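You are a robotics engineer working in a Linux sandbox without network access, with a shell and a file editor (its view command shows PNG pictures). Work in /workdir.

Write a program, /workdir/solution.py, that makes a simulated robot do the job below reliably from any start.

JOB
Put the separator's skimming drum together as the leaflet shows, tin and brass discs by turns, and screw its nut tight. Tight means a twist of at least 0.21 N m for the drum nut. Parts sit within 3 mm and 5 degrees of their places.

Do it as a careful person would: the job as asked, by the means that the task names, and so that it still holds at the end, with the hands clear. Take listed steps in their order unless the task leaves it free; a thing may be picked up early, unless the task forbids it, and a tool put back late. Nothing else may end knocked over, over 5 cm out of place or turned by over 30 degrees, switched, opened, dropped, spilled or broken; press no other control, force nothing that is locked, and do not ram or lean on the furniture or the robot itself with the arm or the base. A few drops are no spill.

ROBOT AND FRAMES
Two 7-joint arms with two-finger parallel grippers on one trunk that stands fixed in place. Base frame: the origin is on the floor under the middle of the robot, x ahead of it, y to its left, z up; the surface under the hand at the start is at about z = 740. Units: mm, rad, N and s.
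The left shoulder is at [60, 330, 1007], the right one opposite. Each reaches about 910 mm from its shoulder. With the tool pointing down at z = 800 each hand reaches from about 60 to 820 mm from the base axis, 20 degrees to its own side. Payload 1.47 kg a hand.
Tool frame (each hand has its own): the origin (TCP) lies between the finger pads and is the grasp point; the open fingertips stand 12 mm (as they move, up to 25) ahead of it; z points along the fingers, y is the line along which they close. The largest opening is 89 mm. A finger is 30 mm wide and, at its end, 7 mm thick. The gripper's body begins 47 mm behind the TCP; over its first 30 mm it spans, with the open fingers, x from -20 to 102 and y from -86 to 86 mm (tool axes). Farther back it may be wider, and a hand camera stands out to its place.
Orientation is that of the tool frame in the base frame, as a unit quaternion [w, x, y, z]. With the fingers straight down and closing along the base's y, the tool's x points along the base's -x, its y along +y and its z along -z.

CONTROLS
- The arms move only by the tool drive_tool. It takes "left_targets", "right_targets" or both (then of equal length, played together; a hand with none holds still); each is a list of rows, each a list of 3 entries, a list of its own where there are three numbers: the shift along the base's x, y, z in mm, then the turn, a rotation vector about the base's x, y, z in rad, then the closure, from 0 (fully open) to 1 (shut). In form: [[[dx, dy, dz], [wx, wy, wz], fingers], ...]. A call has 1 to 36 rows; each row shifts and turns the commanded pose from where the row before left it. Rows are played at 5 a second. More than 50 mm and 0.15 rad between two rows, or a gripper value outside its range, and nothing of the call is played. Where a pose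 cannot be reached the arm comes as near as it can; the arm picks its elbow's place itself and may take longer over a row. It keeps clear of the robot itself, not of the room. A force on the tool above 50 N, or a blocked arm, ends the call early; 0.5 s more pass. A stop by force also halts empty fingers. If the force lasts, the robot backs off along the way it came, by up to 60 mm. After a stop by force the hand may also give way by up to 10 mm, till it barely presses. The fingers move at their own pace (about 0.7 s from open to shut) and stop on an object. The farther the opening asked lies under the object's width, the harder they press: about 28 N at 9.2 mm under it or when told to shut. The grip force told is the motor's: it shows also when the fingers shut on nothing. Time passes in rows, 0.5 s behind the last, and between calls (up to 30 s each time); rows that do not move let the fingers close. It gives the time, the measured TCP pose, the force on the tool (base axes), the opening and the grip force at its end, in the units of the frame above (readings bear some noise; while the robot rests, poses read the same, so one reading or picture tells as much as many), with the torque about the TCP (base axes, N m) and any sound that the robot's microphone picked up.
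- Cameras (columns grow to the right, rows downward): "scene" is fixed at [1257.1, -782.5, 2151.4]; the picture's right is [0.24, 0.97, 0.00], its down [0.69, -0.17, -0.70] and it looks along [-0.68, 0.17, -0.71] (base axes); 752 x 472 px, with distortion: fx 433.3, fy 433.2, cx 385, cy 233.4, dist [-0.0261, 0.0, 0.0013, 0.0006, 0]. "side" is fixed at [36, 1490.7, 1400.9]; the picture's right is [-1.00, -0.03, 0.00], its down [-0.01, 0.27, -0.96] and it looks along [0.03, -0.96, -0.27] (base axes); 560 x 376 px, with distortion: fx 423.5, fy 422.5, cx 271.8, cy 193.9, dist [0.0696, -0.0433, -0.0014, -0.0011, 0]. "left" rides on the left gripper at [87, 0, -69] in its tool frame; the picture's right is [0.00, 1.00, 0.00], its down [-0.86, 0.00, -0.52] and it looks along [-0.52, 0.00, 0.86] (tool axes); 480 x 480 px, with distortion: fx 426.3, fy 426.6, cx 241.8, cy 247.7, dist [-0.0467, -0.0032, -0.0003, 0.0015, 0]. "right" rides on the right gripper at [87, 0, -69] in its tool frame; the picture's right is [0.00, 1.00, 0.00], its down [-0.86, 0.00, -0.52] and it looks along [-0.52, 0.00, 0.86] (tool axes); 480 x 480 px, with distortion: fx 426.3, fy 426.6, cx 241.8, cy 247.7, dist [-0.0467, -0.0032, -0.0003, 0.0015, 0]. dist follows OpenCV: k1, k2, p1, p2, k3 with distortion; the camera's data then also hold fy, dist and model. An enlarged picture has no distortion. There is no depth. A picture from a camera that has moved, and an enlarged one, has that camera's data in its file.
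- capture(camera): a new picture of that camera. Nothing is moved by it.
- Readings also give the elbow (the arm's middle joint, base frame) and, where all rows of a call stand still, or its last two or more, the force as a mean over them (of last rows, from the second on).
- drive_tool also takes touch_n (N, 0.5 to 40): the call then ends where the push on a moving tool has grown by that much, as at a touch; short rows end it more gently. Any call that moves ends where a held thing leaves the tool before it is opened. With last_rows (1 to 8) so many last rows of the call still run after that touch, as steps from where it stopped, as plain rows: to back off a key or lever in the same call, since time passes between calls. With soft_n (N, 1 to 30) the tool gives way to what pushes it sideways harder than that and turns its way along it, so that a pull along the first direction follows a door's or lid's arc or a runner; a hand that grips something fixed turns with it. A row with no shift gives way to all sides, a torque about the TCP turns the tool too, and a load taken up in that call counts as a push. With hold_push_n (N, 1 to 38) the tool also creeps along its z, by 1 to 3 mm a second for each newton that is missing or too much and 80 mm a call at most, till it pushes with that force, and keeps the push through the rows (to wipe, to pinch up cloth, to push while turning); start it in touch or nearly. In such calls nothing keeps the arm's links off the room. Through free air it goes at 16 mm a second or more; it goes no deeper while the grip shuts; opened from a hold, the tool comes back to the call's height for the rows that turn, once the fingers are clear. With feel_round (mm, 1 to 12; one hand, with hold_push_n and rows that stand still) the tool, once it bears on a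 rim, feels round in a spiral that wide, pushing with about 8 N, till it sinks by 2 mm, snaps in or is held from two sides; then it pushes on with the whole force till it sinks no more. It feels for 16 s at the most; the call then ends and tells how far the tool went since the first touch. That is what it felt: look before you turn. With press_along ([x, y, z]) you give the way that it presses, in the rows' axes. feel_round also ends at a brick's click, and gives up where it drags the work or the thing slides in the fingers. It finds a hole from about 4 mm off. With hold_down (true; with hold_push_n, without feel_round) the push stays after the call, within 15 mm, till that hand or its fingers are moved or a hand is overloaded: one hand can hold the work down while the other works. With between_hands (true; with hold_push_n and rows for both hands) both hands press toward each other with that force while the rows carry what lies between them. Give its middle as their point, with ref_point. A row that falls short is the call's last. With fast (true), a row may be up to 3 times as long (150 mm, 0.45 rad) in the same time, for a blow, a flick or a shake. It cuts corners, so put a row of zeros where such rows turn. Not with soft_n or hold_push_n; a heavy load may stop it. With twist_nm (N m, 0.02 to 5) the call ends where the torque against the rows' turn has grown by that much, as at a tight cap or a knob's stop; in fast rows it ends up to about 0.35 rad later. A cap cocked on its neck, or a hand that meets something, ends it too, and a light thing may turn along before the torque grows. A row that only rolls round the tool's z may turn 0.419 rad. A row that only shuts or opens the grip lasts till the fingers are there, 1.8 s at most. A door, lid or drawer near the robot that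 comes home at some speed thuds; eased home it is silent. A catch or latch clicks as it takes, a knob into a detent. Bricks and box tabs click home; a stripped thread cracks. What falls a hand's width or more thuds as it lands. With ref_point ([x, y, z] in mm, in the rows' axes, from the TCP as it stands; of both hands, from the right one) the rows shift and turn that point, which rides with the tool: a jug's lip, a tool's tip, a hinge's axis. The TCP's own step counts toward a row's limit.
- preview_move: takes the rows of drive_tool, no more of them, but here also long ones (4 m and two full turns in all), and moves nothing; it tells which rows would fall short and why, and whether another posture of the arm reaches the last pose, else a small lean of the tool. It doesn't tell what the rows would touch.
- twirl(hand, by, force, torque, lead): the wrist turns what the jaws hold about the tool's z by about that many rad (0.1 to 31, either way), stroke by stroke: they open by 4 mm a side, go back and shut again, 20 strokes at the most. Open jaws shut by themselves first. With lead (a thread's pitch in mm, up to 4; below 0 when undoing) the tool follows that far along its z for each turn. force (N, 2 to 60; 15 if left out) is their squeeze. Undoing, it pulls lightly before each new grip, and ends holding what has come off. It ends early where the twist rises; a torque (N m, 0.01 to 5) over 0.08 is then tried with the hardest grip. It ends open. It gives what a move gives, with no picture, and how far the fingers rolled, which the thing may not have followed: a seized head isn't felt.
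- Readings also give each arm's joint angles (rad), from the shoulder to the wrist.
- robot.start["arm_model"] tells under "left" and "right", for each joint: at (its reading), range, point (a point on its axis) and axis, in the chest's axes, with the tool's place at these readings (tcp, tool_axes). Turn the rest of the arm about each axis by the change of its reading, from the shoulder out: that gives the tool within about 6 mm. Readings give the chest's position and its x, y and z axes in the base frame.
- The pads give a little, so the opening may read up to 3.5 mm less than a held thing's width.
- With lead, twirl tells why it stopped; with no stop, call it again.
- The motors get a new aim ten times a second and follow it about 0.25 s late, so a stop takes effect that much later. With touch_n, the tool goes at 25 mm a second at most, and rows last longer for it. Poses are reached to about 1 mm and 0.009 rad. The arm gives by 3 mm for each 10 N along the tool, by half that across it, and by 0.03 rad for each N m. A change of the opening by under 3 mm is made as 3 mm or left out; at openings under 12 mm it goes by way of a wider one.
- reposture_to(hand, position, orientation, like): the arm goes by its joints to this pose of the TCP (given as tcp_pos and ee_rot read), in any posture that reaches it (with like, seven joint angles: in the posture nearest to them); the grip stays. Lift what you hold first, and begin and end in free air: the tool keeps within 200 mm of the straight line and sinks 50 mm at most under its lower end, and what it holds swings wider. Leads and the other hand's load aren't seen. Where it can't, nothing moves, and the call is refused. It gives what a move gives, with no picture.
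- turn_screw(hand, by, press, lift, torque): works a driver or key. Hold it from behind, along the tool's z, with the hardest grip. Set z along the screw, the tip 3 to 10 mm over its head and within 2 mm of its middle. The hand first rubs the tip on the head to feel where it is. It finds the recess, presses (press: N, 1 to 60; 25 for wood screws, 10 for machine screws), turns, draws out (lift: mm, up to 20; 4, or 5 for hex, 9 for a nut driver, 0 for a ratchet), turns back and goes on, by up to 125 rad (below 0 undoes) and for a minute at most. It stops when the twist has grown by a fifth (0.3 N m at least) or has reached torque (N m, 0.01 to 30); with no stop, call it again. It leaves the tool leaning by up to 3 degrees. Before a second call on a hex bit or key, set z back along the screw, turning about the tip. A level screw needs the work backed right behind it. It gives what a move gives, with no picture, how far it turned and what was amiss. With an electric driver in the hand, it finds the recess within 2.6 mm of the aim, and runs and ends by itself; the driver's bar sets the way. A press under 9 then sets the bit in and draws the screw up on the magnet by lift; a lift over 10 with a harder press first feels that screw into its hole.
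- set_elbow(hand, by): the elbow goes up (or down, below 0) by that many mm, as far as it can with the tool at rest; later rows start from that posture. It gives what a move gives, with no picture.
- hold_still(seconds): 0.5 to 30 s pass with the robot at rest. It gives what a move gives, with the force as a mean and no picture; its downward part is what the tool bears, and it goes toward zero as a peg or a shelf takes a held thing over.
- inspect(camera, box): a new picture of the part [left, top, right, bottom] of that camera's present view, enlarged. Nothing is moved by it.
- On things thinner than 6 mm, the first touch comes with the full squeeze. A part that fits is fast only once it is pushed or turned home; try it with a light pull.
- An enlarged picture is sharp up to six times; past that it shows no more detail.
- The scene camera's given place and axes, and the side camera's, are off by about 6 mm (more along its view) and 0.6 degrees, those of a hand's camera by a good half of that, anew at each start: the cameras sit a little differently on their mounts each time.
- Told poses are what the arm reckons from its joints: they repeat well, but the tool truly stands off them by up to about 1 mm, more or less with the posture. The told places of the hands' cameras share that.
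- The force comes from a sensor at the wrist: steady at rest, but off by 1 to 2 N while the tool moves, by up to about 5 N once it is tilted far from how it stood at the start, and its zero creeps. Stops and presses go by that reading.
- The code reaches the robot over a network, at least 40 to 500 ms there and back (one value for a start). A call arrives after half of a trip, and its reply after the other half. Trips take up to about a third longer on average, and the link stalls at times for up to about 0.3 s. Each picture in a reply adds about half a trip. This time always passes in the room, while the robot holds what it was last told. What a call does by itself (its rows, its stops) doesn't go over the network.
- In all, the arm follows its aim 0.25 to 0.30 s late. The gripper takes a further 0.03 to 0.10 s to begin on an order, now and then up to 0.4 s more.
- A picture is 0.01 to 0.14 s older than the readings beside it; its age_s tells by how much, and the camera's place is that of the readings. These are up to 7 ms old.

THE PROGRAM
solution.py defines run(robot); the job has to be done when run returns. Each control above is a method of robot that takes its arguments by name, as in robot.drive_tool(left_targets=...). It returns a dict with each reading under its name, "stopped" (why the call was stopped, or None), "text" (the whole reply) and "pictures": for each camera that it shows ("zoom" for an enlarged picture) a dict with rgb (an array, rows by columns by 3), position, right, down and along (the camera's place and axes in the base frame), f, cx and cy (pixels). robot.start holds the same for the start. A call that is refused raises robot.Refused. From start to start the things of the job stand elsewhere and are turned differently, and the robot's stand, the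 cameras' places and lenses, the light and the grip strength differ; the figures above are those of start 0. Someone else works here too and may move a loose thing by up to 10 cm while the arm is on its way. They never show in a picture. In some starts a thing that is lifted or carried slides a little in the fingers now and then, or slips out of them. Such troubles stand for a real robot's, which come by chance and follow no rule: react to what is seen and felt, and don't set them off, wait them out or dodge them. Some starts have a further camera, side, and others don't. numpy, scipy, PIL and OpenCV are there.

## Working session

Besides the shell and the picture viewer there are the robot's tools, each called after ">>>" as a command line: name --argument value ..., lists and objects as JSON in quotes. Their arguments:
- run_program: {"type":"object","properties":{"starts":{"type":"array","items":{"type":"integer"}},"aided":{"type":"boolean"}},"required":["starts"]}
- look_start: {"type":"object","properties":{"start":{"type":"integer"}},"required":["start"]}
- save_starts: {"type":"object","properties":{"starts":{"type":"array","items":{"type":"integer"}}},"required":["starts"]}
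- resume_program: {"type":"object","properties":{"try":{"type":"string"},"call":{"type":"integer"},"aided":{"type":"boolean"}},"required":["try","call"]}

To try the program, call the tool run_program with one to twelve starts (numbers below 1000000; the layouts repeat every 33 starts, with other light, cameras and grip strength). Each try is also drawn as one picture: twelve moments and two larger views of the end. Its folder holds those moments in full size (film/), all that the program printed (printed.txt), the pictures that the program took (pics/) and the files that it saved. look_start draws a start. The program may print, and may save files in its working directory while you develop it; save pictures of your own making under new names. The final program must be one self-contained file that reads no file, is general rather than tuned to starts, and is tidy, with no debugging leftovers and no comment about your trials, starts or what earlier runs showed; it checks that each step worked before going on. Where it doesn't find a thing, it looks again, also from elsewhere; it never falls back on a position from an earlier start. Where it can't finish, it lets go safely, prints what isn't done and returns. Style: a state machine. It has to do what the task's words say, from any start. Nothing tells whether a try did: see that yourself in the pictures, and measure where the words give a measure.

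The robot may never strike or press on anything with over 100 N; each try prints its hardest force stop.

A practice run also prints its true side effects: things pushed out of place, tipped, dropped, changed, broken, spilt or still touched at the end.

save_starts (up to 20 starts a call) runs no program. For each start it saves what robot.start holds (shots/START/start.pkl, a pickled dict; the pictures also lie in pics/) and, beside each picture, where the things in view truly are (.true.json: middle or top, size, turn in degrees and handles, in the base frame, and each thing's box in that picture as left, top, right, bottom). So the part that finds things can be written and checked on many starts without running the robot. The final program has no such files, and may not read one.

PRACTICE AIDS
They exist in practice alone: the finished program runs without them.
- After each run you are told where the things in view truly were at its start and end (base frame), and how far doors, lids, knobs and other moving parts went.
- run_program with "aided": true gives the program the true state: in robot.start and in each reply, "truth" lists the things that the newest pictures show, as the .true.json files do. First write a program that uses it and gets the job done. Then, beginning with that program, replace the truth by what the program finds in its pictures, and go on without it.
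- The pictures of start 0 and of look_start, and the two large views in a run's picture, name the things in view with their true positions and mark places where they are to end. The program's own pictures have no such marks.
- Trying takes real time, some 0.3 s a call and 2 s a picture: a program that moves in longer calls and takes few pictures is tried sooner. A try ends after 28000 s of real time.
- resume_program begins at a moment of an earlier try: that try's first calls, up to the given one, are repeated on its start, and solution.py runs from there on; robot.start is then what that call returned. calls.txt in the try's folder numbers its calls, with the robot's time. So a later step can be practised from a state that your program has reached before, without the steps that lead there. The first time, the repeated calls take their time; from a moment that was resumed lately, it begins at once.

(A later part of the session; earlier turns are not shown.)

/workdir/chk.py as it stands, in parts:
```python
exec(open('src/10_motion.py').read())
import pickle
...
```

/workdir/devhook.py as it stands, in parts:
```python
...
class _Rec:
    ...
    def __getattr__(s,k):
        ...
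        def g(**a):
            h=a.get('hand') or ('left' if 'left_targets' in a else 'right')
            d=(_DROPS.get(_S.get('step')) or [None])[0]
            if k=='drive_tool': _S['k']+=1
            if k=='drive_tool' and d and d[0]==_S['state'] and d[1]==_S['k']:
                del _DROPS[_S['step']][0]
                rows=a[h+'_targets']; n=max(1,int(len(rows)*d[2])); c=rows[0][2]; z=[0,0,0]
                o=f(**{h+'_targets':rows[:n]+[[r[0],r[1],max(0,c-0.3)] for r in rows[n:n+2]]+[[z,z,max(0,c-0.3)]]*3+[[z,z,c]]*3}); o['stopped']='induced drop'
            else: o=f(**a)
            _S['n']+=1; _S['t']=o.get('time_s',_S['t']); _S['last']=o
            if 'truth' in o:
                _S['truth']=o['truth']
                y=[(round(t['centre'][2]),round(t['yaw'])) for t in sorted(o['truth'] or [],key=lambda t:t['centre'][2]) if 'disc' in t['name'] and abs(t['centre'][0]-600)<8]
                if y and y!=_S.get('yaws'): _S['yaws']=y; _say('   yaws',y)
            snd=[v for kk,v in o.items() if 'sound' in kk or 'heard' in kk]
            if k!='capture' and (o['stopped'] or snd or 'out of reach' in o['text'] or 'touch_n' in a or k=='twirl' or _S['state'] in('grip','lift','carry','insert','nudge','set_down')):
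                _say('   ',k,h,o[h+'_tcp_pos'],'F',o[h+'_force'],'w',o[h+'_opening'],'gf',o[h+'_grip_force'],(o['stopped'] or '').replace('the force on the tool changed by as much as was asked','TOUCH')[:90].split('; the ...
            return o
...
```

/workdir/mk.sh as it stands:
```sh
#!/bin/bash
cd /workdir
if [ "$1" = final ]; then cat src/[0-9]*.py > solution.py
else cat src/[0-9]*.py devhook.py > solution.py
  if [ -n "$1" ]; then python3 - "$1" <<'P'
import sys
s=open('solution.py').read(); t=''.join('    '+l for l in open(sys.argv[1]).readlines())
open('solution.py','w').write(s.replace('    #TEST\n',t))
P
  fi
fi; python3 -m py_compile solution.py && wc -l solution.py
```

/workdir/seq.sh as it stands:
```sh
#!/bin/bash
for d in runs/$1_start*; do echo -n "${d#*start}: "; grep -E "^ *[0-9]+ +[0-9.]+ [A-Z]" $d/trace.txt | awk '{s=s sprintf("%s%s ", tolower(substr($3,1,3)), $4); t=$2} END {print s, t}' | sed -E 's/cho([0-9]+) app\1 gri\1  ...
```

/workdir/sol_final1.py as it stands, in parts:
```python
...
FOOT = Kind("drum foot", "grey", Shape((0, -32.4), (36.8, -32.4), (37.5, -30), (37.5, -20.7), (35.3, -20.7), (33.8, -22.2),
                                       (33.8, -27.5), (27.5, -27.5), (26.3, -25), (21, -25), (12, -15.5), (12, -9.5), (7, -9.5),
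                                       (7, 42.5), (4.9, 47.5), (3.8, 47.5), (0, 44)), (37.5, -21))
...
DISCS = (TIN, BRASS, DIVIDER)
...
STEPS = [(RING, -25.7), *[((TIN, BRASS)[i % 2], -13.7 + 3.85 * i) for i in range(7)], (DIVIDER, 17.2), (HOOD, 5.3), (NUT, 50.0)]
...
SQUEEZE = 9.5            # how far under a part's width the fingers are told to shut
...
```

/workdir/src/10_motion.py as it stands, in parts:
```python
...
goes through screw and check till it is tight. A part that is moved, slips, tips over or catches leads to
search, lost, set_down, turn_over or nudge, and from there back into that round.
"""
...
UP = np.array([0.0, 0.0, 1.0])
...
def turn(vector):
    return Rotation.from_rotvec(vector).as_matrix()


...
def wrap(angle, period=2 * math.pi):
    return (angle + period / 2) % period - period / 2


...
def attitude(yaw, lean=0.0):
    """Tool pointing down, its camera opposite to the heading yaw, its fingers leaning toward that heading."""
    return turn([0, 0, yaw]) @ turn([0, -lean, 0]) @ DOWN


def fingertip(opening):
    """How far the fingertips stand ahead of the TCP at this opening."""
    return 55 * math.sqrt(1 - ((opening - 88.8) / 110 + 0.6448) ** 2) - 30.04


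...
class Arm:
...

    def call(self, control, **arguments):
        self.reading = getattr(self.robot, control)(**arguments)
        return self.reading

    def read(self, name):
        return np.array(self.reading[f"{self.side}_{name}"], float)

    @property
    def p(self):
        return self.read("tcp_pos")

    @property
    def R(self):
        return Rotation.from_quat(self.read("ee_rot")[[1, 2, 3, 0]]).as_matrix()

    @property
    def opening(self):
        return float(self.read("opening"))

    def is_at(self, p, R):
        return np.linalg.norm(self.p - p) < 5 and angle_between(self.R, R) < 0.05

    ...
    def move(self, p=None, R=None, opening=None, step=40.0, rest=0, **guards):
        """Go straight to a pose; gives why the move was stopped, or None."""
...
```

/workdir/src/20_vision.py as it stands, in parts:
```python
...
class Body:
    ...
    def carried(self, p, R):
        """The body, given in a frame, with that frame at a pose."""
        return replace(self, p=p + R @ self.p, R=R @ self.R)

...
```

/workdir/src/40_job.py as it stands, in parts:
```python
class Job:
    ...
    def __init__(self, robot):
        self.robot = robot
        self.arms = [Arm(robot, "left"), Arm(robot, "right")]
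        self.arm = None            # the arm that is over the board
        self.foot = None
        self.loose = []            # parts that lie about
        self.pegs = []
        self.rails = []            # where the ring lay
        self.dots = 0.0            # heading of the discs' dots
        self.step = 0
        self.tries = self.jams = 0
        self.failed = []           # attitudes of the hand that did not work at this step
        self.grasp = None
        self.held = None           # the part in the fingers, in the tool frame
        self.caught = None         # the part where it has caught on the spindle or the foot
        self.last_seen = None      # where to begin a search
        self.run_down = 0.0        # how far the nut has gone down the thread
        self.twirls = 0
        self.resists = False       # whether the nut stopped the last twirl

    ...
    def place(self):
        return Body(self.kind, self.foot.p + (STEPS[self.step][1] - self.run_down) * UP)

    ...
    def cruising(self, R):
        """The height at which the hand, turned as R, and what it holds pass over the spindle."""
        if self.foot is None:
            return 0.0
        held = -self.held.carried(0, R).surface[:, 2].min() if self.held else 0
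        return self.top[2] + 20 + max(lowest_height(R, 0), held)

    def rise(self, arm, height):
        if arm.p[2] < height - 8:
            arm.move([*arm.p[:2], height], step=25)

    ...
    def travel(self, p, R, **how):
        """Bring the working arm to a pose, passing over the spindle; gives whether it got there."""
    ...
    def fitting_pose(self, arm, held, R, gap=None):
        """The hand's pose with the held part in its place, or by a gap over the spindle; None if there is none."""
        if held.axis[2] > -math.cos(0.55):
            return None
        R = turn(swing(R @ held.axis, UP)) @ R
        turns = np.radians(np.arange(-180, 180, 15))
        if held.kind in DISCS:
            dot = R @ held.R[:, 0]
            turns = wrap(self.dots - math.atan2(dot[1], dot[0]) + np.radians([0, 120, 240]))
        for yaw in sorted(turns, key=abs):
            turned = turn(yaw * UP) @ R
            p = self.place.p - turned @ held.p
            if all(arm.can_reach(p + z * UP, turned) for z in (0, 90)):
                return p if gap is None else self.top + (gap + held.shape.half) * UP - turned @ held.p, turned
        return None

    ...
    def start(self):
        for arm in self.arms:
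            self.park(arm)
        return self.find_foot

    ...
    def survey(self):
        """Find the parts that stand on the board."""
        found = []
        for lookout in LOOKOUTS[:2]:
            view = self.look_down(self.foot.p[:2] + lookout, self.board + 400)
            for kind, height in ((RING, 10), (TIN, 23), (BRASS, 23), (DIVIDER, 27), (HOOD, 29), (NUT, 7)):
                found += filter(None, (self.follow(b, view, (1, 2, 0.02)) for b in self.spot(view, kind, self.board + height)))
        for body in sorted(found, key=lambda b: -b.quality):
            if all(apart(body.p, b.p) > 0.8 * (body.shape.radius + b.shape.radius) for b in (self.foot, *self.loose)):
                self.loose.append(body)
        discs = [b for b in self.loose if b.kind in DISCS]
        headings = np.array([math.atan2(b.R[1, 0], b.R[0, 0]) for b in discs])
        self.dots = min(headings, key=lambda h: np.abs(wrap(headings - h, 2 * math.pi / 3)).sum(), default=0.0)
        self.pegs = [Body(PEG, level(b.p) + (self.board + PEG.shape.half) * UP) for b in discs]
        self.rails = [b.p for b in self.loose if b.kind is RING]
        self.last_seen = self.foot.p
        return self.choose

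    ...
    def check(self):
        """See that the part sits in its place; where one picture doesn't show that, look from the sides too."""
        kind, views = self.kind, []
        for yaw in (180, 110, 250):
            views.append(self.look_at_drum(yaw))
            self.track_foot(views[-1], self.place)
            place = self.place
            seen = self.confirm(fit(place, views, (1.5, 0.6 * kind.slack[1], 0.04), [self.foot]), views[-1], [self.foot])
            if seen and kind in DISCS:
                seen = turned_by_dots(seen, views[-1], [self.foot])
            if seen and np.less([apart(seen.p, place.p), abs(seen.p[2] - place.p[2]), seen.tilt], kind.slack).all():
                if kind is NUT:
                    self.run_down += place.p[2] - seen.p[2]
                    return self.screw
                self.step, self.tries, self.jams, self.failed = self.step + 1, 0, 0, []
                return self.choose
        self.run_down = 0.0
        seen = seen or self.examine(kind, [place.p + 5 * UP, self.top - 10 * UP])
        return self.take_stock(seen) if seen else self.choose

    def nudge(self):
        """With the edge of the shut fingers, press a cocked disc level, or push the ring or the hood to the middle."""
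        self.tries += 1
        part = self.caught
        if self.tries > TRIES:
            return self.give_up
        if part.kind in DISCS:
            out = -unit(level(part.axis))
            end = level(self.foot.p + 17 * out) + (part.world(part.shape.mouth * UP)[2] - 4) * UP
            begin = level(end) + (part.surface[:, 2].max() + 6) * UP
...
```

```bash
cd /workdir && python3 - <<'P'
def sub(f,a,b):
    s=open(f).read(); assert s.count(a)==1,(f,a,s.count(a)); open(f,'w').write(s.replace(a,b))
J='src/40_job.py'
sub('src/20_vision.py','''    @property
    def surface(self):
''','''    @property
    def heading(self):
        return math.atan2(self.R[1, 0], self.R[0, 0])

    @property
    def surface(self):
''')
sub(J,"np.array([math.atan2(b.R[1, 0], b.R[0, 0]) for b in discs])","np.array([b.heading for b in discs])")
sub(J,'''            dot = R @ held.R[:, 0]
            turns = wrap(self.dots - math.atan2(dot[1], dot[0]) + np.radians([0, 120, 240]))
''','''            turns = wrap(self.dots - held.carried(0, R).heading + np.radians([0, 120, 240]))
''')
sub(J,'''        self.step = 0
        self.tries = self.jams = 0
''','''        self.askew = 0.0           # the turn that lines up the top disc's dots
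        self.step = 0
        self.tries = self.jams = 0
''')
sub(J,'''                    return self.screw
                self.step, self.tries''','''                    return self.screw
                self.askew = wrap(self.dots - seen.heading, 2 * math.pi / 3) if kind in DISCS else 0.0
                over_rim = place.p[2] + kind.band > self.foot.p[2] + FOOT.rim[1] + 2
                if abs(self.askew) > 0.055 and over_rim and self.tries < 6:
                    return self.line_up
                self.step, self.tries''')
sub(J,'''    def nudge(self):
''','''    def line_up(self):
        """Take the top disc by its rim and turn it till its dots lie over those of the others."""
        arm, kind = self.arm, self.kind
        self.tries += 1
        p = self.place.p + (kind.band - 0.8 + fingertip(kind.width)) * UP
        self.travel(p + 12 * UP, attitude(math.pi), opening=kind.width + 10)
        if not arm.move(p, step=4, rest=2, touch_n=4):
            arm.move(opening=kind.width - SQUEEZE, rest=3)
            arm.move(p + UP, turn(self.askew * UP) @ arm.R, rest=2)
            arm.move(opening=kind.width + 10, rest=2)
        self.rise(arm, self.cruising(arm.R))
        return self.check

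    def nudge(self):
''')
sub('src/10_motion.py','''search, lost, set_down, turn_over or nudge, and from there back into that round.''','''search, lost, set_down, turn_over, nudge or line_up, and from there back into that round.''')
sub('devhook.py',"'nudge','set_down')","'nudge','set_down','line_up')")
P
cat > t_yaw.txt <<'P'
_r=_random.Random(round(float(robot.start['left_tcp_pos'][0])*10))
_bias={k:_r.choice((-1,1))*math.radians(_r.uniform(6,14)) for k in range(2,9)}
_fp=job.fitting_pose
def _fp2(*a,**k):
    d=job.dots; job.dots+=_bias.get(job.step,0); r=_fp(*a,**k); job.dots=d; return r
job.fitting_pose=_fp2
def screw():
    job.step+=1; return job.finish
job.screw=screw
P
./mk.sh t_yaw.txt
```

```text
1284 solution.py
```

>>> run_program --starts '[60,61,62]' --aided true

```text
start 60: the program ran to its end; ended at 476 s after 335 calls; force stops 0; side effects: none; picture: runs/041_start60/film.png
truly, at the start (base frame, mm): sealing ring middle [730.0, 130.0, 762.0], turned -90.0 degrees; tin disc middle [555.0, 125.0, 775.0], turned -90.0 degrees; brass disc middle [555.0, -105.0, 775.0], turned -90.0 degrees; tin disc middle [555.0, 215.0, 775.0], turned -90.0 degrees; brass disc middle [555.0, -195.0, 775.0], turned -90.0 degrees; tin disc middle [640.0, 125.0, 775.0], turned -90.0 degrees; brass disc middle [640.0, -105.0, 775.0], turned -90.0 degrees; tin disc middle [640.0, 215.0, 775.0], turned -90.0 degrees; dividing disc middle [640.0, -195.0, 779.0], turned -90.0 degrees; drum hood middle [760.0, -125.0, 781.0], turned -175.0 degrees; drum nut middle [755.0, -20.0, 758.0], turned 77.0 degrees; drum foot middle [600.0, 10.0, 800.0], turned -90.0 degrees; drying board middle [640.0, 10.0, 763.0], turned -90.0 degrees
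truly, at the end (base frame, mm): sealing ring middle [599.0, 10.0, 774.0], turned -92.0 degrees; tin disc middle [599.0, 9.0, 793.0], turned -83.0 degrees; brass disc middle [599.0, 9.0, 797.0], turned -90.0 degrees; tin disc middle [599.0, 9.0, 809.0], turned -94.0 degrees; brass disc middle [599.0, 9.0, 805.0], turned -91.0 degrees; tin disc middle [599.0, 10.0, 786.0], turned -100.0 degrees; brass disc middle [599.0, 10.0, 789.0], turned -83.0 degrees; tin disc middle [599.0, 9.0, 801.0], turned -91.0 degrees; dividing disc middle [599.0, 10.0, 817.0], turned -92.0 degrees; drum hood middle [599.0, 9.0, 805.0], turned 180.0 degrees; drum nut middle [600.0, 10.0, 850.0], turned 76.0 degrees; drum foot middle [600.0, 10.0, 800.0], turned -90.0 degrees
truly, parts that move: brown mailer left inner wall turns from 90 (shut) to 0 (open) degrees: 0 at the start, 0 to 0 on the way, 0 at the end; brown mailer left outer wall turns from 90 (shut) to 0 (open) degrees: 0 at the start, 0 to 0 on the way, 0 at the end; brown mailer left front ear turns from 90 (shut) to 0 (open) degrees: -0 at the start, -0 to -0 on the way, -0 at the end; brown mailer back wall turns from 90 (shut) to 0 (open) degrees: 0 at the start, 0 to 0 on the way, 0 at the end; brown mailer lid turns from 90 (shut) to 0 (open) degrees: 0 at the start, 0 to 0 on the way, 0 at the end
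step 11

start 61: the program ran to its end; ended at 564 s after 359 calls; force stops 0; side effects: none; picture: runs/041_start61/film.png
truly, at the start (base frame, mm): sealing ring middle [730.0, 130.0, 762.0], turned -90.0 degrees; tin disc middle [555.0, 125.0, 775.0], turned -90.0 degrees; brass disc middle [555.0, -105.0, 775.0], turned -90.0 degrees; tin disc middle [555.0, 215.0, 775.0], turned -90.0 degrees; brass disc middle [555.0, -195.0, 775.0], turned -90.0 degrees; tin disc middle [640.0, 125.0, 775.0], turned -90.0 degrees; brass disc middle [640.0, -105.0, 775.0], turned -90.0 degrees; tin disc middle [640.0, 215.0, 775.0], turned -90.0 degrees; dividing disc middle [640.0, -195.0, 779.0], turned -90.0 degrees; drum hood middle [766.0, -172.0, 781.0], turned -78.0 degrees; drum nut middle [753.0, -31.0, 758.0], turned -64.0 degrees; drum foot middle [600.0, 10.0, 800.0], turned -90.0 degrees; drying board middle [640.0, 10.0, 763.0], turned -90.0 degrees
truly, at the end (base frame, mm): sealing ring middle [600.0, 9.0, 774.0], turned -90.0 degrees; tin disc middle [601.0, 10.0, 793.0], turned -88.0 degrees; brass disc middle [601.0, 10.0, 797.0], turned -88.0 degrees; tin disc middle [601.0, 10.0, 809.0], turned -95.0 degrees; brass disc middle [601.0, 10.0, 805.0], turned -92.0 degrees; tin disc middle [601.0, 10.0, 786.0], turned -89.0 degrees; brass disc middle [600.0, 10.0, 789.0], turned -89.0 degrees; tin disc middle [601.0, 10.0, 801.0], turned -90.0 degrees; dividing disc middle [601.0, 10.0, 817.0], turned -91.0 degrees; drum hood middle [601.0, 10.0, 805.0], turned -78.0 degrees; drum nut middle [600.0, 10.0, 850.0], turned -60.0 degrees; drum foot middle [600.0, 10.0, 800.0], turned -90.0 degrees
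truly, parts that move: brown mailer back wall turns from 90 (shut) to 0 (open) degrees: 0 at the start, 0 to 0 on the way, 0 at the end; brown mailer front wall turns from 90 (shut) to 0 (open) degrees: 0 at the start, 0 to 0 on the way, 0 at the end; brown mailer lid turns from 90 (shut) to 0 (open) degrees: 0 at the start, 0 to 0 on the way, 0 at the end
step 11

start 62: the program ran to its end; ended at 480 s after 318 calls; force stops 0; side effects: none; picture: runs/041_start62/film.png
truly, at the start (base frame, mm): sealing ring middle [730.0, 130.0, 762.0], turned -90.0 degrees; tin disc middle [555.0, 125.0, 775.0], turned -90.0 degrees; brass disc middle [555.0, -105.0, 775.0], turned -90.0 degrees; tin disc middle [555.0, 215.0, 775.0], turned -90.0 degrees; brass disc middle [555.0, -195.0, 775.0], turned -90.0 degrees; tin disc middle [640.0, 125.0, 775.0], turned -90.0 degrees; brass disc middle [640.0, -105.0, 775.0], turned -90.0 degrees; tin disc middle [640.0, 215.0, 775.0], turned -90.0 degrees; dividing disc middle [640.0, -195.0, 779.0], turned -90.0 degrees; drum hood middle [766.0, -193.0, 781.0], turned -81.0 degrees; drum nut middle [773.0, 41.0, 758.0], turned 40.0 degrees; drum foot middle [600.0, 10.0, 800.0], turned -90.0 degrees; drying board middle [640.0, 10.0, 763.0], turned -90.0 degrees
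truly, at the end (base frame, mm): sealing ring middle [600.0, 11.0, 774.0], turned -94.0 degrees; brass disc middle [600.0, 11.0, 797.0], turned -91.0 degrees; brass disc middle [600.0, 10.0, 805.0], turned -90.0 degrees; brass disc middle [601.0, 10.0, 789.0], turned -89.0 degrees; dividing disc middle [599.0, 10.0, 817.0], turned -90.0 degrees; drum hood middle [599.0, 10.0, 805.0], turned -80.0 degrees; drum nut middle [600.0, 10.0, 850.0], turned 41.0 degrees; work kitchen light switch middle [901.0, 510.0, 1100.0], turned to 14.0 degrees (shut 0.0, open 14.0); key dish middle [765.0, 740.0, 856.0], turned -77.0 degrees
truly, parts that move: work kitchen light switch turns from 0 (shut) to 14 (open) degrees: 14 at the start, 14 to 14 on the way, 14 at the end; brown mailer back wall turns from 90 (shut) to 0 (open) degrees: 0 at the start, 0 to 0 on the way, 0 at the end; brown mailer front wall turns from 90 (shut) to 0 (open) degrees: 0 at the start, 0 to 0 on the way, 0 at the end; brown mailer lid turns from 90 (shut) to 0 (open) degrees: 0 at the start, 0 to 0 on the way, 0 at the end; brown mailer tuck flap turns from 90 (shut) to 0 (open) degrees: 0 at the start, 0 to 0 on the way, 0 at the end
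step 11
```

```bash
cd /workdir && cat > lineup.py <<'P'
import sys,glob,re
for d in sorted(glob.glob(f'runs/{sys.argv[1]}_start*')):
    print(d); L=open(d+'/trace.txt').read().split('\n'); last=''; i=0
    for i,l in enumerate(L):
        if 'yaws' in l: last=l
        if 'LINE_UP' in l:
            j=next(k for k in range(i+1,len(L)) if 'CHECK' in L[k]); seg=L[i:j]
            f=lambda s:[int(y) for z,y in re.findall(r'\((\d+), (-?\d+)\)',s)][-3:]
            ys=[x for x in seg if 'yaws' in x]; dr=[x for x in seg if 'drive_tool' in x]
            g=[x for x in dr if float(x.split(' gf ')[1].split()[0])>5]
            step=int(l.split()[3]); seat=786+3.85*(step-1) if step<8 else 813
            info=''
            if g:
                P,F=[eval(x) for x in re.findall(r'\[[^\]]*\]',g[0])[:2]]; info=f"z-seat {P[2]-seat:.1f} F {F} w {g[0].split(' w ')[1].split()[0]}"
            print('  ',step,f(last),'->',f(ys[-1]) if ys else 'same',info,'TOUCH' if any('TOUCH' in x for x in dr) else '')
P
python3 lineup.py 041; ./seq.sh 041 | cut -c1-50; grep -m1 -A14 "LINE_UP 2" runs/041_start60/trace.txt | cut -c1-150
```

```text
runs/041_start60
   2 [-91, -78] -> [-101, -89] z-seat 20.9 F [-3.5, -2.0, 7.8] w 43.7 
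   3 [-101, -89, -102] -> [-101, -89, -90] z-seat 14.0 F [-0.5, -0.1, -0.1] w 52.7 
   4 [-89, -90, -102] -> [-82, -82, -89] z-seat 21.7 F [-2.5, -0.8, 8.2] w 42.8 
   5 [-82, -89, -99] -> [-82, -89, -91] z-seat 14.1 F [-0.3, 0.0, 0.1] w 53.3 
   6 [-89, -91, -78] -> [-89, -91, -90] z-seat 14.5 F [-0.2, 0.4, 0.0] w 53.3 
   7 [-91, -90, -101] -> [-91, -90, -91] z-seat 13.2 F [-0.1, -0.1, -0.1] w 53.3 
   8 [-90, -91, -98] -> [-90, -93, -93] z-seat 15.4 F [-0.7, 0.4, 0.5] w 52.7 
   8 [-90, -93, -93] -> [-90, -93, -90] z-seat 14.7 F [-0.5, -0.1, 1.0] w 53.6 
runs/041_start61
   2 [-91, -111] -> [-90, -90]  
   3 [-90, -90, -98] -> [-91, -91, -94]  
   3 [-91, -91, -94] -> [-91, -91, -94]  
   3 [-91, -91, -94] -> [-91, -91, -92]  
   4 [-91, -93, -103] -> [-90, -89, -89]  
   5 [-89, -89, -100] -> [-89, -89, -92]  
   6 [-89, -92, -103] -> [-87, -89, -90]  
   7 [-89, -90, -98] -> [-89, -91, -94]  
   7 [-89, -91, -94] -> [-89, -91, -94]  
   7 [-89, -91, -94] -> [-89, -91, -95]  
   7 [-89, -91, -95] -> [-89, -91, -94]  
   7 [-89, -91, -94] -> [-89, -91, -94]  
   8 [-91, -94, -81] -> [-91, -94, -90] z-seat 13.7 F [-0.1, -0.1, -0.5] w 53.2 
runs/041_start62
   2 [-90, -78] -> [-90, -90] z-seat 13.4 F [0.4, -0.2, 0.6] w 52.7 
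   3 [-90, -90, -83] -> [-90, -90, -86] z-seat 21.7 F [-1.1, 2.4, 9.4] w 41.9 
   3 [-90, -90, -86] -> [-90, -90, -87] z-seat 18.1 F [-0.6, 0.2, 4.9] w 47.5 
   4 [-90, -87, -85] -> [-89, -87, -91] z-seat 13.2 F [0.7, 0.4, 0.6] w 54.0 
   5 [-87, -91, -98] -> [-87, -91, -90] z-seat 14.5 F [0.1, -0.1, 0.3] w 53.3 
   6 [-91, -91, -79] -> [-91, -91, -90] z-seat 13.5 F [0.1, 0.5, 0.1] w 53.3 
   7 [-91, -90, -81] -> [-91, -90, -90] z-seat 14.2 F [-0.2, -0.1, 0.1] w 53.3 
   8 [-90, -90, -77] -> [-90, -90, -91] z-seat 12.9 F [-0.2, -0.3, 0.2] w 53.3 
60: 0+ 1+ 2+ lin che 3+ lin che 4+ lin che 5+ lin 
61: 0+ 1+ 2+ lin che 3+ lin che lin che lin che 4+
62: 0+ 1+ 2+ lin che 3+ lin che lin che 4+ lin che
  92  140.8 LINE_UP 2 try 1
  93  142.4     drive_tool right [600.6, 10.1, 815.8] F [-0.4, 0.1, 0.0] w 63.5 gf 0.0   
  94  144.0     drive_tool right [601.4, 10.3, 805.2] F [-0.2, -0.2, 0.1] w 63.5 gf 0.0   
  95  145.6    yaws [(786, -91), (790, -79)]
  95  145.6     drive_tool right [602.8, 10.7, 810.8] F [-3.5, -2.0, 7.8] w 43.7 gf 7.1   
  96  147.0    yaws [(786, -101), (790, -89)]
  96  147.0     drive_tool right [603.0, 10.1, 810.7] F [-2.3, -1.4, 13.2] w 43.7 gf 6.6   
  97  149.4     drive_tool right [603.0, 9.7, 812.7] F [-0.4, 0.1, -0.3] w 63.9 gf 0.0   
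  98  150.8     drive_tool right [599.1, 9.3, 878.9] F [-0.4, -0.2, -0.3] w 63.9 gf 0.1   
  98  150.8 CHECK 2 try 2
 100  152.2   pic 26 drum foot [601.3   9.8 801. ] d [ 0.2 -0.1  0.2] tilt 0.0 q 0.76 grey err [ 0.3 -0.2  1. ] (tilt 0 yaw -90.0)
 100  152.2   pic 26 brass disc [602.1  10.1 790.8] d [ 0.8  0.3 -0.3] tilt 0.2 q 0.77 yellow err [1.1 0.1 0.8] (tilt 0 yaw -89.0)
 100  152.2   dots 26 -90.0
 100  152.2   dots 26 -90.0
 100  152.2 CHOOSE 3 try 0
```

```bash
cd /workdir && python3 - <<'P'
J='src/40_job.py'; s=open(J).read()
a=s.index("        p = self.place.p + (kind.band - 0.8"); b=s.index("        self.rise(arm, self.cruising(arm.R))\n        return self.check\n\n    def nudge")
s=s[:a]+'''        p = self.place.p + (kind.band + fingertip(kind.width)) * UP
        self.travel(p + 10 * UP, attitude(math.pi), opening=kind.width + 10)
        for depth in (2.2, 3.4):
            if arm.move(p - depth * UP, step=4, rest=2, touch_n=4):
                break
            arm.move(opening=kind.width - SQUEEZE, rest=3)
            by_rim = arm.opening > kind.width - 3
            if by_rim:
                arm.move(arm.p + UP, turn(self.askew * UP) @ arm.R, rest=2)
            arm.move(opening=kind.width + 10, rest=2)
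            if by_rim:
                break
'''+s[b:]
open(J,'w').write(s)
P
sed -i 's/>5\]$/>5 or float(x.split(" w ")[1].split()[0])<56]/' lineup.py
cat >> t_yaw.txt <<'P'
del STEPS[9:]
_ch=job.choose
def choose():
    return job.finish if job.step==9 else _ch()
job.choose=choose
P
./mk.sh t_yaw.txt
```

```text
1295 solution.py
```

>>> run_program --starts '[60,61,63,64]' --aided true

```text
start 60: the program ran to its end; ended at 494 s after 365 calls; force stops 0; side effects: none; picture: runs/042_start60/film.png
truly, at the start (base frame, mm): sealing ring middle [730.0, 130.0, 762.0], turned -90.0 degrees; tin disc middle [555.0, 125.0, 775.0], turned -90.0 degrees; brass disc middle [555.0, -105.0, 775.0], turned -90.0 degrees; tin disc middle [555.0, 215.0, 775.0], turned -90.0 degrees; brass disc middle [555.0, -195.0, 775.0], turned -90.0 degrees; tin disc middle [640.0, 125.0, 775.0], turned -90.0 degrees; brass disc middle [640.0, -105.0, 775.0], turned -90.0 degrees; tin disc middle [640.0, 215.0, 775.0], turned -90.0 degrees; dividing disc middle [640.0, -195.0, 779.0], turned -90.0 degrees; drum hood middle [760.0, -125.0, 781.0], turned -175.0 degrees; drum nut middle [755.0, -20.0, 758.0], turned 77.0 degrees; drum foot middle [600.0, 10.0, 800.0], turned -90.0 degrees; drying board middle [640.0, 10.0, 763.0], turned -90.0 degrees
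truly, at the end (base frame, mm): sealing ring middle [599.0, 10.0, 774.0], turned -91.0 degrees; tin disc middle [599.0, 10.0, 793.0], turned -89.0 degrees; brass disc middle [599.0, 9.0, 797.0], turned -88.0 degrees; tin disc middle [600.0, 9.0, 809.0], turned -85.0 degrees; brass disc middle [600.0, 10.0, 805.0], turned -88.0 degrees; tin disc middle [599.0, 9.0, 786.0], turned -91.0 degrees; brass disc middle [599.0, 9.0, 789.0], turned -89.0 degrees; tin disc middle [599.0, 9.0, 801.0], turned -88.0 degrees; dividing disc middle [721.0, -230.0, 765.0], turned -81.0 degrees; drum hood middle [760.0, -125.0, 781.0], turned -175.0 degrees; drum nut middle [755.0, -20.0, 758.0], turned 77.0 degrees; drum foot middle [600.0, 10.0, 800.0], turned -90.0 degrees
truly, parts that move: brown mailer left inner wall turns from 90 (shut) to 0 (open) degrees: 0 at the start, 0 to 0 on the way, 0 at the end; brown mailer left outer wall turns from 90 (shut) to 0 (open) degrees: 0 at the start, 0 to 0 on the way, 0 at the end; brown mailer left front ear turns from 90 (shut) to 0 (open) degrees: -0 at the start, -0 to -0 on the way, -0 at the end; brown mailer back wall turns from 90 (shut) to 0 (open) degrees: 0 at the start, 0 to 0 on the way, 0 at the end; brown mailer lid turns from 90 (shut) to 0 (open) degrees: 0 at the start, 0 to 0 on the way, 0 at the end
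Not done: dividing disc and tightening the nut
give_up 8 491.4
step 8

start 61: the program ran to its end; ended at 406 s after 276 calls; force stops 0; side effects: none; picture: runs/042_start61/film.png
truly, at the start (base frame, mm): sealing ring middle [730.0, 130.0, 762.0], turned -90.0 degrees; tin disc middle [555.0, 125.0, 775.0], turned -90.0 degrees; brass disc middle [555.0, -105.0, 775.0], turned -90.0 degrees; tin disc middle [555.0, 215.0, 775.0], turned -90.0 degrees; brass disc middle [555.0, -195.0, 775.0], turned -90.0 degrees; tin disc middle [640.0, 125.0, 775.0], turned -90.0 degrees; brass disc middle [640.0, -105.0, 775.0], turned -90.0 degrees; tin disc middle [640.0, 215.0, 775.0], turned -90.0 degrees; dividing disc middle [640.0, -195.0, 779.0], turned -90.0 degrees; drum hood middle [766.0, -172.0, 781.0], turned -78.0 degrees; drum nut middle [753.0, -31.0, 758.0], turned -64.0 degrees; drum foot middle [600.0, 10.0, 800.0], turned -90.0 degrees; drying board middle [640.0, 10.0, 763.0], turned -90.0 degrees
truly, at the end (base frame, mm): sealing ring middle [601.0, 10.0, 774.0], turned -88.0 degrees; tin disc middle [601.0, 11.0, 793.0], turned -91.0 degrees; brass disc middle [600.0, 11.0, 797.0], turned -82.0 degrees; tin disc middle [600.0, 10.0, 809.0], turned -90.0 degrees; brass disc middle [600.0, 10.0, 805.0], turned -89.0 degrees; tin disc middle [601.0, 11.0, 786.0], turned -90.0 degrees; brass disc middle [601.0, 11.0, 789.0], turned -91.0 degrees; tin disc middle [600.0, 11.0, 801.0], turned -91.0 degrees; dividing disc middle [600.0, 10.0, 817.0], turned -89.0 degrees; drum hood middle [766.0, -172.0, 781.0], turned -78.0 degrees; drum nut middle [753.0, -31.0, 758.0], turned -64.0 degrees; drum foot middle [600.0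, 10.0, 800.0], turned -90.0 degrees
truly, parts that move: brown mailer back wall turns from 90 (shut) to 0 (open) degrees: 0 at the start, 0 to 0 on the way, 0 at the end; brown mailer front wall turns from 90 (shut) to 0 (open) degrees: 0 at the start, 0 to 0 on the way, 0 at the end; brown mailer lid turns from 90 (shut) to 0 (open) degrees: 0 at the start, 0 to 0 on the way, 0 at the end
step 9

start 63: the program ran to its end; ended at 442 s after 271 calls; force stops 0; side effects: none; picture: runs/042_start63/film.png
truly, at the start (base frame, mm): sealing ring middle [730.0, 130.0, 762.0], turned -90.0 degrees; tin disc middle [555.0, 125.0, 775.0], turned -90.0 degrees; brass disc middle [555.0, -105.0, 775.0], turned -90.0 degrees; tin disc middle [555.0, 215.0, 775.0], turned -90.0 degrees; brass disc middle [555.0, -195.0, 775.0], turned -90.0 degrees; tin disc middle [640.0, 125.0, 775.0], turned -90.0 degrees; brass disc middle [640.0, -105.0, 775.0], turned -90.0 degrees; tin disc middle [640.0, 215.0, 775.0], turned -90.0 degrees; dividing disc middle [640.0, -195.0, 779.0], turned -90.0 degrees; drum hood middle [764.0, -139.0, 781.0], turned -169.0 degrees; drum nut middle [754.0, -35.0, 758.0], turned 74.0 degrees; drum foot middle [600.0, 10.0, 800.0], turned -90.0 degrees; drying board middle [640.0, 10.0, 763.0], turned -90.0 degrees
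truly, at the end (base frame, mm): sealing ring middle [601.0, 11.0, 774.0], turned -91.0 degrees; tin disc middle [601.0, 10.0, 793.0], turned -99.0 degrees; brass disc middle [601.0, 11.0, 797.0], turned -84.0 degrees; tin disc middle [601.0, 10.0, 809.0], turned -86.0 degrees; brass disc middle [601.0, 10.0, 805.0], turned -89.0 degrees; tin disc middle [601.0, 10.0, 786.0], turned -92.0 degrees; brass disc middle [601.0, 11.0, 789.0], turned -93.0 degrees; tin disc middle [601.0, 10.0, 801.0], turned -84.0 degrees; dividing disc middle [601.0, 10.0, 817.0], turned -91.0 degrees; drum hood middle [764.0, -139.0, 781.0], turned -169.0 degrees; drum nut middle [754.0, -35.0, 758.0], turned 74.0 degrees; work kitchen light switch middle [901.0, 510.0, 1100.0], turned to 14.0 degrees (shut 0.0, open 14.0); key dish middle [765.0, 740.0, 856.0], turned -77.0 degrees; drum foot middle [601.0, 10.0, 800.0], turned -90.0 degrees
truly, parts that move: work kitchen light switch turns from 0 (shut) to 14 (open) degrees: 14 at the start, 14 to 14 on the way, 14 at the end; brown mailer back wall turns from 90 (shut) to 0 (open) degrees: 0 at the start, 0 to 0 on the way, 0 at the end; brown mailer front wall turns from 90 (shut) to 0 (open) degrees: 0 at the start, 0 to 0 on the way, 0 at the end; brown mailer lid turns from 90 (shut) to 0 (open) degrees: 0 at the start, 0 to 0 on the way, 0 at the end
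step 9

start 64: the program ran to its end; ended at 441 s after 269 calls; force stops 0; side effects: none; picture: runs/042_start64/film.png
truly, at the start (base frame, mm): sealing ring middle [730.0, 230.0, 762.0], turned -90.0 degrees; tin disc middle [555.0, 225.0, 775.0], turned -90.0 degrees; brass disc middle [555.0, -5.0, 775.0], turned -90.0 degrees; tin disc middle [555.0, 315.0, 775.0], turned -90.0 degrees; brass disc middle [555.0, -95.0, 775.0], turned -90.0 degrees; tin disc middle [640.0, 225.0, 775.0], turned -90.0 degrees; brass disc middle [640.0, -5.0, 775.0], turned -90.0 degrees; tin disc middle [640.0, 315.0, 775.0], turned -90.0 degrees; dividing disc middle [640.0, -95.0, 779.0], turned -90.0 degrees; drum hood middle [750.0, -73.0, 781.0], turned 104.0 degrees; drum nut middle [752.0, 84.0, 758.0], turned 43.0 degrees; drum foot middle [600.0, 110.0, 800.0], turned -90.0 degrees; drying board middle [640.0, 110.0, 763.0], turned -90.0 degrees
truly, at the end (base frame, mm): sealing ring middle [600.0, 111.0, 774.0], turned -89.0 degrees; tin disc middle [601.0, 111.0, 793.0], turned -91.0 degrees; brass disc middle [601.0, 111.0, 797.0], turned -89.0 degrees; tin disc middle [601.0, 111.0, 809.0], turned -91.0 degrees; brass disc middle [601.0, 111.0, 805.0], turned -91.0 degrees; tin disc middle [601.0, 111.0, 786.0], turned -90.0 degrees; brass disc middle [600.0, 111.0, 789.0], turned -90.0 degrees; tin disc middle [601.0, 111.0, 801.0], turned -89.0 degrees; dividing disc middle [601.0, 111.0, 817.0], turned 30.0 degrees; drum hood middle [750.0, -73.0, 781.0], turned 104.0 degrees; drum nut middle [752.0, 84.0, 758.0], turned 42.0 degrees; drum foot middle [601.0, 111.0, 800.0], turned -90.0 degrees; drying board middle [640.0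, 110.0, 763.0], turned -90.0 degrees; work kitchen light switch middle [901.0, 610.0, 1100.0], turned to 14.0 degrees (shut 0.0, open 14.0)
truly, parts that move: work kitchen light switch turns from 0 (shut) to 14 (open) degrees: 14 at the start, 14 to 14 on the way, 14 at the end; brown mailer right back ear turns from 90 (shut) to 0 (open) degrees: 0 at the start, 0 to 0 on the way, 0 at the end; brown mailer right front ear turns from 90 (shut) to 0 (open) degrees: -0 at the start, -0 to -0 on the way, -0 at the end; brown mailer right outer wall turns from 90 (shut) to 0 (open) degrees: 0 at the start, 0 to 0 on the way, 0 at the end
step 9
```

```bash
cd /workdir && python3 lineup.py 042
```

```text
runs/042_start60
   2 [-91, -79] -> [-91, -89] z-seat 13.4 F [-0.6, 0.1, -0.1] w 53.3 
   3 [-91, -89, -102] -> [-91, -89, -91] z-seat 12.0 F [-0.1, 0.1, 0.1] w 52.7 
   4 [-89, -91, -102] -> [-89, -90, -90] z-seat 13.6 F [0.3, 0.0, 2.3] w 52.7 
   5 [-89, -89, -104] -> [-89, -89, -90] z-seat 12.1 F [-0.1, 0.1, 0.2] w 53.3 
   6 [-89, -90, -78] -> [-89, -90, -90] z-seat 13.4 F [-0.3, 0.2, 0.1] w 53.3 
   7 [-90, -90, -100] -> [-90, -90, -91] z-seat 12.6 F [0.0, 0.0, -0.1] w 53.3 
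runs/042_start61
   2 [-88, -104] -> [-88, -89] z-seat 11.9 F [0.6, 0.3, -0.3] w 53.2 
   3 [-88, -89, -98] -> [-89, -91, -93] z-seat 22.9 F [-1.1, 1.0, 3.0] w 40.0 
   4 [-91, -94, -101] -> [-91, -94, -90] z-seat 12.8 F [0.2, 0.4, -0.4] w 52.8 
   5 [-94, -90, -99] -> [-91, -82, -91] z-seat 20.1 F [-1.6, -1.8, 7.4] w 46.8 
   6 [-82, -91, -103] -> [-82, -91, -89] z-seat 13.5 F [0.4, 0.1, -0.1] w 53.2 
   7 [-91, -89, -98] -> [-91, -89, -90] z-seat 14.0 F [-0.5, 0.5, -0.4] w 53.6 
   8 [-89, -90, -82] -> [-89, -90, -89] z-seat 13.1 F [0.0, 0.2, -0.5] w 53.2 
runs/042_start63
   2 [-90, -75] -> [-90, -92] z-seat 12.2 F [-0.2, -0.6, 2.7] w 53.0 
   3 [-90, -92, -102] -> [-90, -92, -89] z-seat 11.9 F [0.1, 0.3, 0.3] w 52.7 
   4 [-92, -89, -78] -> [-94, -99, -90] z-seat 11.8 F [0.0, 0.2, 2.3] w 53.0 
   5 [-98, -90, -95] -> [-98, -90, -90] z-seat 12.7 F [0.0, 0.1, 0.4] w 53.7 
   6 [-90, -91, -100] -> [-85, -84, -90] z-seat 12.0 F [0.0, 0.0, 0.6] w 52.7 
   7 [-84, -90, -71] -> [-84, -90, -90] z-seat 12.9 F [0.1, 0.6, 0.7] w 53.7 
   8 [-90, -90, -96] -> [-89, -86, -91] z-seat 12.0 F [0.3, 0.4, 1.3] w 53.7 
runs/042_start64
   2 [-90, -76] -> [-90, -91] z-seat 11.4 F [-0.1, -0.4, -0.2] w 53.2 
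   3 [-90, -92, -95] -> [-90, -92, -91] z-seat 13.4 F [-0.5, 0.3, 0.3] w 53.5 
   4 [-90, -91, -82] -> [-90, -91, -89] z-seat 11.8 F [0.3, -0.3, 0.2] w 53.2 
   5 [-91, -89, -84] -> [-91, -89, -89] z-seat 12.9 F [-0.2, 0.3, 0.3] w 53.5 
   6 [-89, -89, -99] -> [-89, -89, -91] z-seat 12.5 F [0.5, 0.2, 1.5] w 53.2 
   7 [-89, -91, -97] -> [-89, -91, -91] z-seat 12.4 F [-0.3, 0.3, 0.3] w 53.5 
   8 [-91, -91, 25] -> [-91, -91, 30] z-seat 12.6 F [0.0, -0.5, 0.5] w 54.0 
```

```bash
cd /workdir && sed -n '/CHOOSE 8/,$p' runs/042_start60/trace.txt | grep -v "yaws" | grep -v "pic\*1" | cut -c1-165 | head -75; sed -n '/CHOOSE 8/,$p' runs/042_start60/trace.txt | grep -E "^ *[0-9]+ +[0-9.]+ [A-Z]" | awk '{printf "%s ", tolower(substr($3,1,3))}'
```

```text
 241  342.7 CHOOSE 8 try 0
 241  342.7   grasp right [ 638.8 -194.4  782.2] z [  -1.   -0. -100.] x [97. 26. -1.] 0
 241  342.7 APPROACH 8 try 1
 244  348.9   pic 57 dividing disc [ 640.1 -195.   778.4] d [ 1.1 -0.6  0.4] tilt 0.2 q 0.90 blue err [ 0.1  0.  -0.6] (tilt 0 yaw -90.0)
 244  348.9   dots 57 -90.2
 246  350.5   pic 58 dividing disc [ 640.5 -195.1  778.8] d [ 0.4 -0.2  0.4] tilt 0.1 q 0.92 blue err [ 0.5 -0.1 -0.2] (tilt 0 yaw -90.0)
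 246  350.5   dots 58 -90.7
 246  350.5 GRIP 8 try 1
 247  351.4     drive_tool right [639.9, -195.3, 825.9] F [-0.3, 0.3, 0.1] w 70.1 gf 0.1   
 248  354.1     drive_tool right [640.5, -195.1, 783.1] F [-0.5, 0.3, 0.1] w 70.1 gf 0.0   
 249  355.7     drive_tool right [640.5, -195.1, 783.3] F [-0.6, 0.2, 0.3] w 53.3 gf 22.8   
 249  355.7 LIFT 8 try 1
 250  356.7     drive_tool right [640.3, -194.8, 812.6] F [-0.3, 0.8, -0.2] w 53.3 gf 22.5   
 251  357.9     drive_tool right [640.0, -194.9, 883.6] F [-0.4, 0.4, -0.3] w 53.3 gf 22.4   
 251  357.9 CARRY 8 try 1
 252  360.5     drive_tool right [561.1, 6.6, 879.4] F [-0.7, 0.1, -0.1] w 52.7 gf 21.4   
 253  360.5   pic 59 dividing disc [561.4   6.5 878.6] d [ 0.3 -0.   3.6] tilt 0.3 q 0.78 blue err [0.4 0.5 0.6] (tilt 0 yaw -95.0)
 253  360.5   dots 59 -94.7
 253  360.5   pic 59 drum foot [600.8  10.5 800.1] d [ 0.3 -0.6  0.5] tilt 0.0 q 0.84 grey err [0.8 0.5 0.1] (tilt 0 yaw -90.0)
 253  360.5 ALIGN 8 try 1
 255  362.3   pic 60 dividing disc [600.8  10.8 866.3] d [-0.1 -0.  -0. ] tilt 0.2 q 0.77 blue err [0.8 0.8 0.3] (tilt 0 yaw -99.0)
 255  362.3   dots 60 -97.6
 255  362.3 INSERT 8 try 1
 256  364.9     drive_tool right [601.1, 10.2, 839.1] F [-0.4, 0.4, 0.0] w 52.4 gf 21.7   
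 257  366.8     drive_tool right [600.2, 10.6, 825.9] F [-0.5, 0.2, 1.1] w 52.4 gf 21.7 row 7 (right hand): TOUCH  
 258  367.9     drive_tool right [600.4, 11.0, 825.8] F [-0.5, 0.6, 0.8] w 52.4 gf 20.7 row 3 (right hand): TOUCH  
 259  369.2     drive_tool right [600.6, 11.1, 825.8] F [-0.7, 0.5, 1.0] w 52.4 gf 21.4 row 3 (right hand): TOUCH  
 259  369.2 LIFT 8 try 1
 260  370.2     drive_tool right [600.8, 11.2, 854.7] F [-0.4, 0.6, -0.3] w 52.4 gf 21.5   
 261  371.1     drive_tool right [601.2, 11.3, 884.6] F [-0.5, 0.4, -0.3] w 52.4 gf 21.2   
 261  371.1 CARRY 8 try 1
 262  372.6     drive_tool right [559.8, 8.7, 875.2] F [-0.6, 0.4, -0.1] w 52.4 gf 21.3   
 263  372.6   pic 61 dividing disc [560.1   8.6 880.7] d [ 0.1 -0.   6.4] tilt 0.2 q 0.81 blue err [ 1.1  0.6 -0.3] (tilt 0 yaw -99.0)
 263  372.6   dots 61 -98.8
 263  372.6   pic 61 drum foot [600.9  10.3 800. ] d [ 0.  -0.2 -0.2] tilt 0.0 q 0.85 grey err [ 0.9  0.3 -0. ] (tilt 0 yaw -90.0)
 263  372.6 ALIGN 8 try 1
 265  374.4   pic 62 dividing disc [601.4  10.8 866.8] d [0.  0.  0.1] tilt 0.1 q 0.81 blue err [ 0.4 -0.2  0.8] (tilt 0 yaw -99.0)
 265  374.4   dots 62 -97.8
 265  374.4 INSERT 8 try 1
 266  375.5     drive_tool right [599.7, 10.7, 861.1] F [-0.6, 0.4, 0.0] w 52.4 gf 21.6   
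 267  378.1     drive_tool right [599.4, 11.4, 833.2] F [0.1, -0.2, -0.3] w 52.4 gf 21.2   
 268  379.6     drive_tool right [599.5, 11.5, 825.6] F [-0.4, -0.3, 0.6] w 52.4 gf 21.6 row 5 (right hand): TOUCH  
 269  380.7     drive_tool right [599.9, 11.6, 825.6] F [-0.8, -0.6, 0.9] w 52.4 gf 21.2 row 3 (right hand): TOUCH  
 270  381.9     drive_tool right [599.8, 11.5, 825.6] F [-0.4, -0.2, 0.9] w 52.4 gf 20.8 row 3 (right hand): TOUCH  
 270  381.9 LIFT 8 try 1
 271  382.9     drive_tool right [599.5, 11.7, 855.8] F [-0.5, 0.3, -0.1] w 52.4 gf 21.3   
 272  383.9     drive_tool right [599.8, 12.1, 883.5] F [-0.6, 0.2, 0.0] w 52.4 gf 21.2   
 272  383.9 CARRY 8 try 1
 273  385.3     drive_tool right [560.1, 8.8, 868.7] F [-0.5, 0.4, 0.1] w 52.4 gf 21.0   
 274  385.3   pic 63 dividing disc [560.5   8.7 874.3] d [0. 0. 0.] tilt 0.2 q 0.81 blue err [0.5 0.7 0.3] (tilt 0 yaw -100.0)
 274  385.3   dots 63 -99.5
 274  385.3   pic 63 drum foot [600.3  10.7 800.1] d [-0.6  0.4  0.1] tilt 0.0 q 0.85 grey err [ 0.3 -0.3  0.1] (tilt 0 yaw -90.0)
 274  385.3 ALIGN 8 try 1
 276  387.1   pic 64 dividing disc [600.   10.9 866.8] d [-0.  0. -0.] tilt 0.4 q 0.78 blue err [ 0.  -0.1  0.8] (tilt 0 yaw -99.0)
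 276  387.1   dots 64 -97.8
 276  387.1 INSERT 8 try 1
 277  388.2     drive_tool right [600.7, 8.9, 861.4] F [-0.7, 0.4, 0.0] w 52.4 gf 21.0   
 278  390.8     drive_tool right [599.7, 9.1, 833.1] F [-0.8, 0.4, -0.1] w 52.4 gf 21.2   
 279  392.3     drive_tool right [600.3, 9.7, 825.8] F [-0.4, 0.1, 0.8] w 52.4 gf 20.5 row 5 (right hand): TOUCH  
 280  393.5     drive_tool right [600.3, 9.1, 825.7] F [-0.6, 0.6, 0.9] w 52.4 gf 20.5 row 3 (right hand): TOUCH  
 281  394.7     drive_tool right [600.5, 9.5, 825.6] F [-1.0, 0.5, 0.9] w 52.4 gf 21.2 row 3 (right hand): TOUCH  
 281  394.7 LIFT 8 try 1
 282  395.6     drive_tool right [599.4, 8.7, 855.2] F [-0.6, 0.2, -0.1] w 52.4 gf 20.9   
 283  396.6     drive_tool right [599.7, 9.2, 884.7] F [-0.4, 0.2, 0.1] w 52.4 gf 21.6   
 283  396.6 CARRY 8 try 1
 284  398.1     drive_tool right [560.0, 9.0, 869.0] F [-0.5, 0.3, -0.1] w 52.4 gf 21.0   
 285  398.1   pic 65 dividing disc [560.4   8.9 874.6] d [ 0. -0.  0.] tilt 0.4 q 0.78 blue err [ 0.4 -0.1  0.6] (tilt 0 yaw -99.0)
 285  398.1   dots 65 -99.0
 285  398.1   pic 65 drum foot [599.9   9.6 800.3] d [-0.4 -1.   0.3] tilt 0.0 q 0.83 grey err [-0.1 -0.4  0.3] (tilt 0 yaw -90.0)
 285  398.1 ALIGN 8 try 1
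 287  399.9   pic 66 dividing disc [600.3   9.7 866.6] d [-0. -0. -0.] tilt 0.3 q 0.81 blue err [ 0.3 -0.3  0.6] (tilt 1 yaw -99.0)
 287  399.9   dots 66 -99.0
 287  399.9 INSERT 8 try 1
 288  401.1     drive_tool right [600.4, 10.8, 860.7] F [-0.4, 0.3, 0.0] w 52.4 gf 20.6   
 289  403.4     drive_tool right [600.6, 10.6, 834.4] F [-0.5, 0.5, 0.2] w 52.4 gf 21.1   
cho app gri lif car ali ins lif car ali ins lif car ali ins lif car ali ins lif car ali ins lif car ali ins lif car ali ins lif car ali ins lif car ali ins lif car ali ins giv fin 
```

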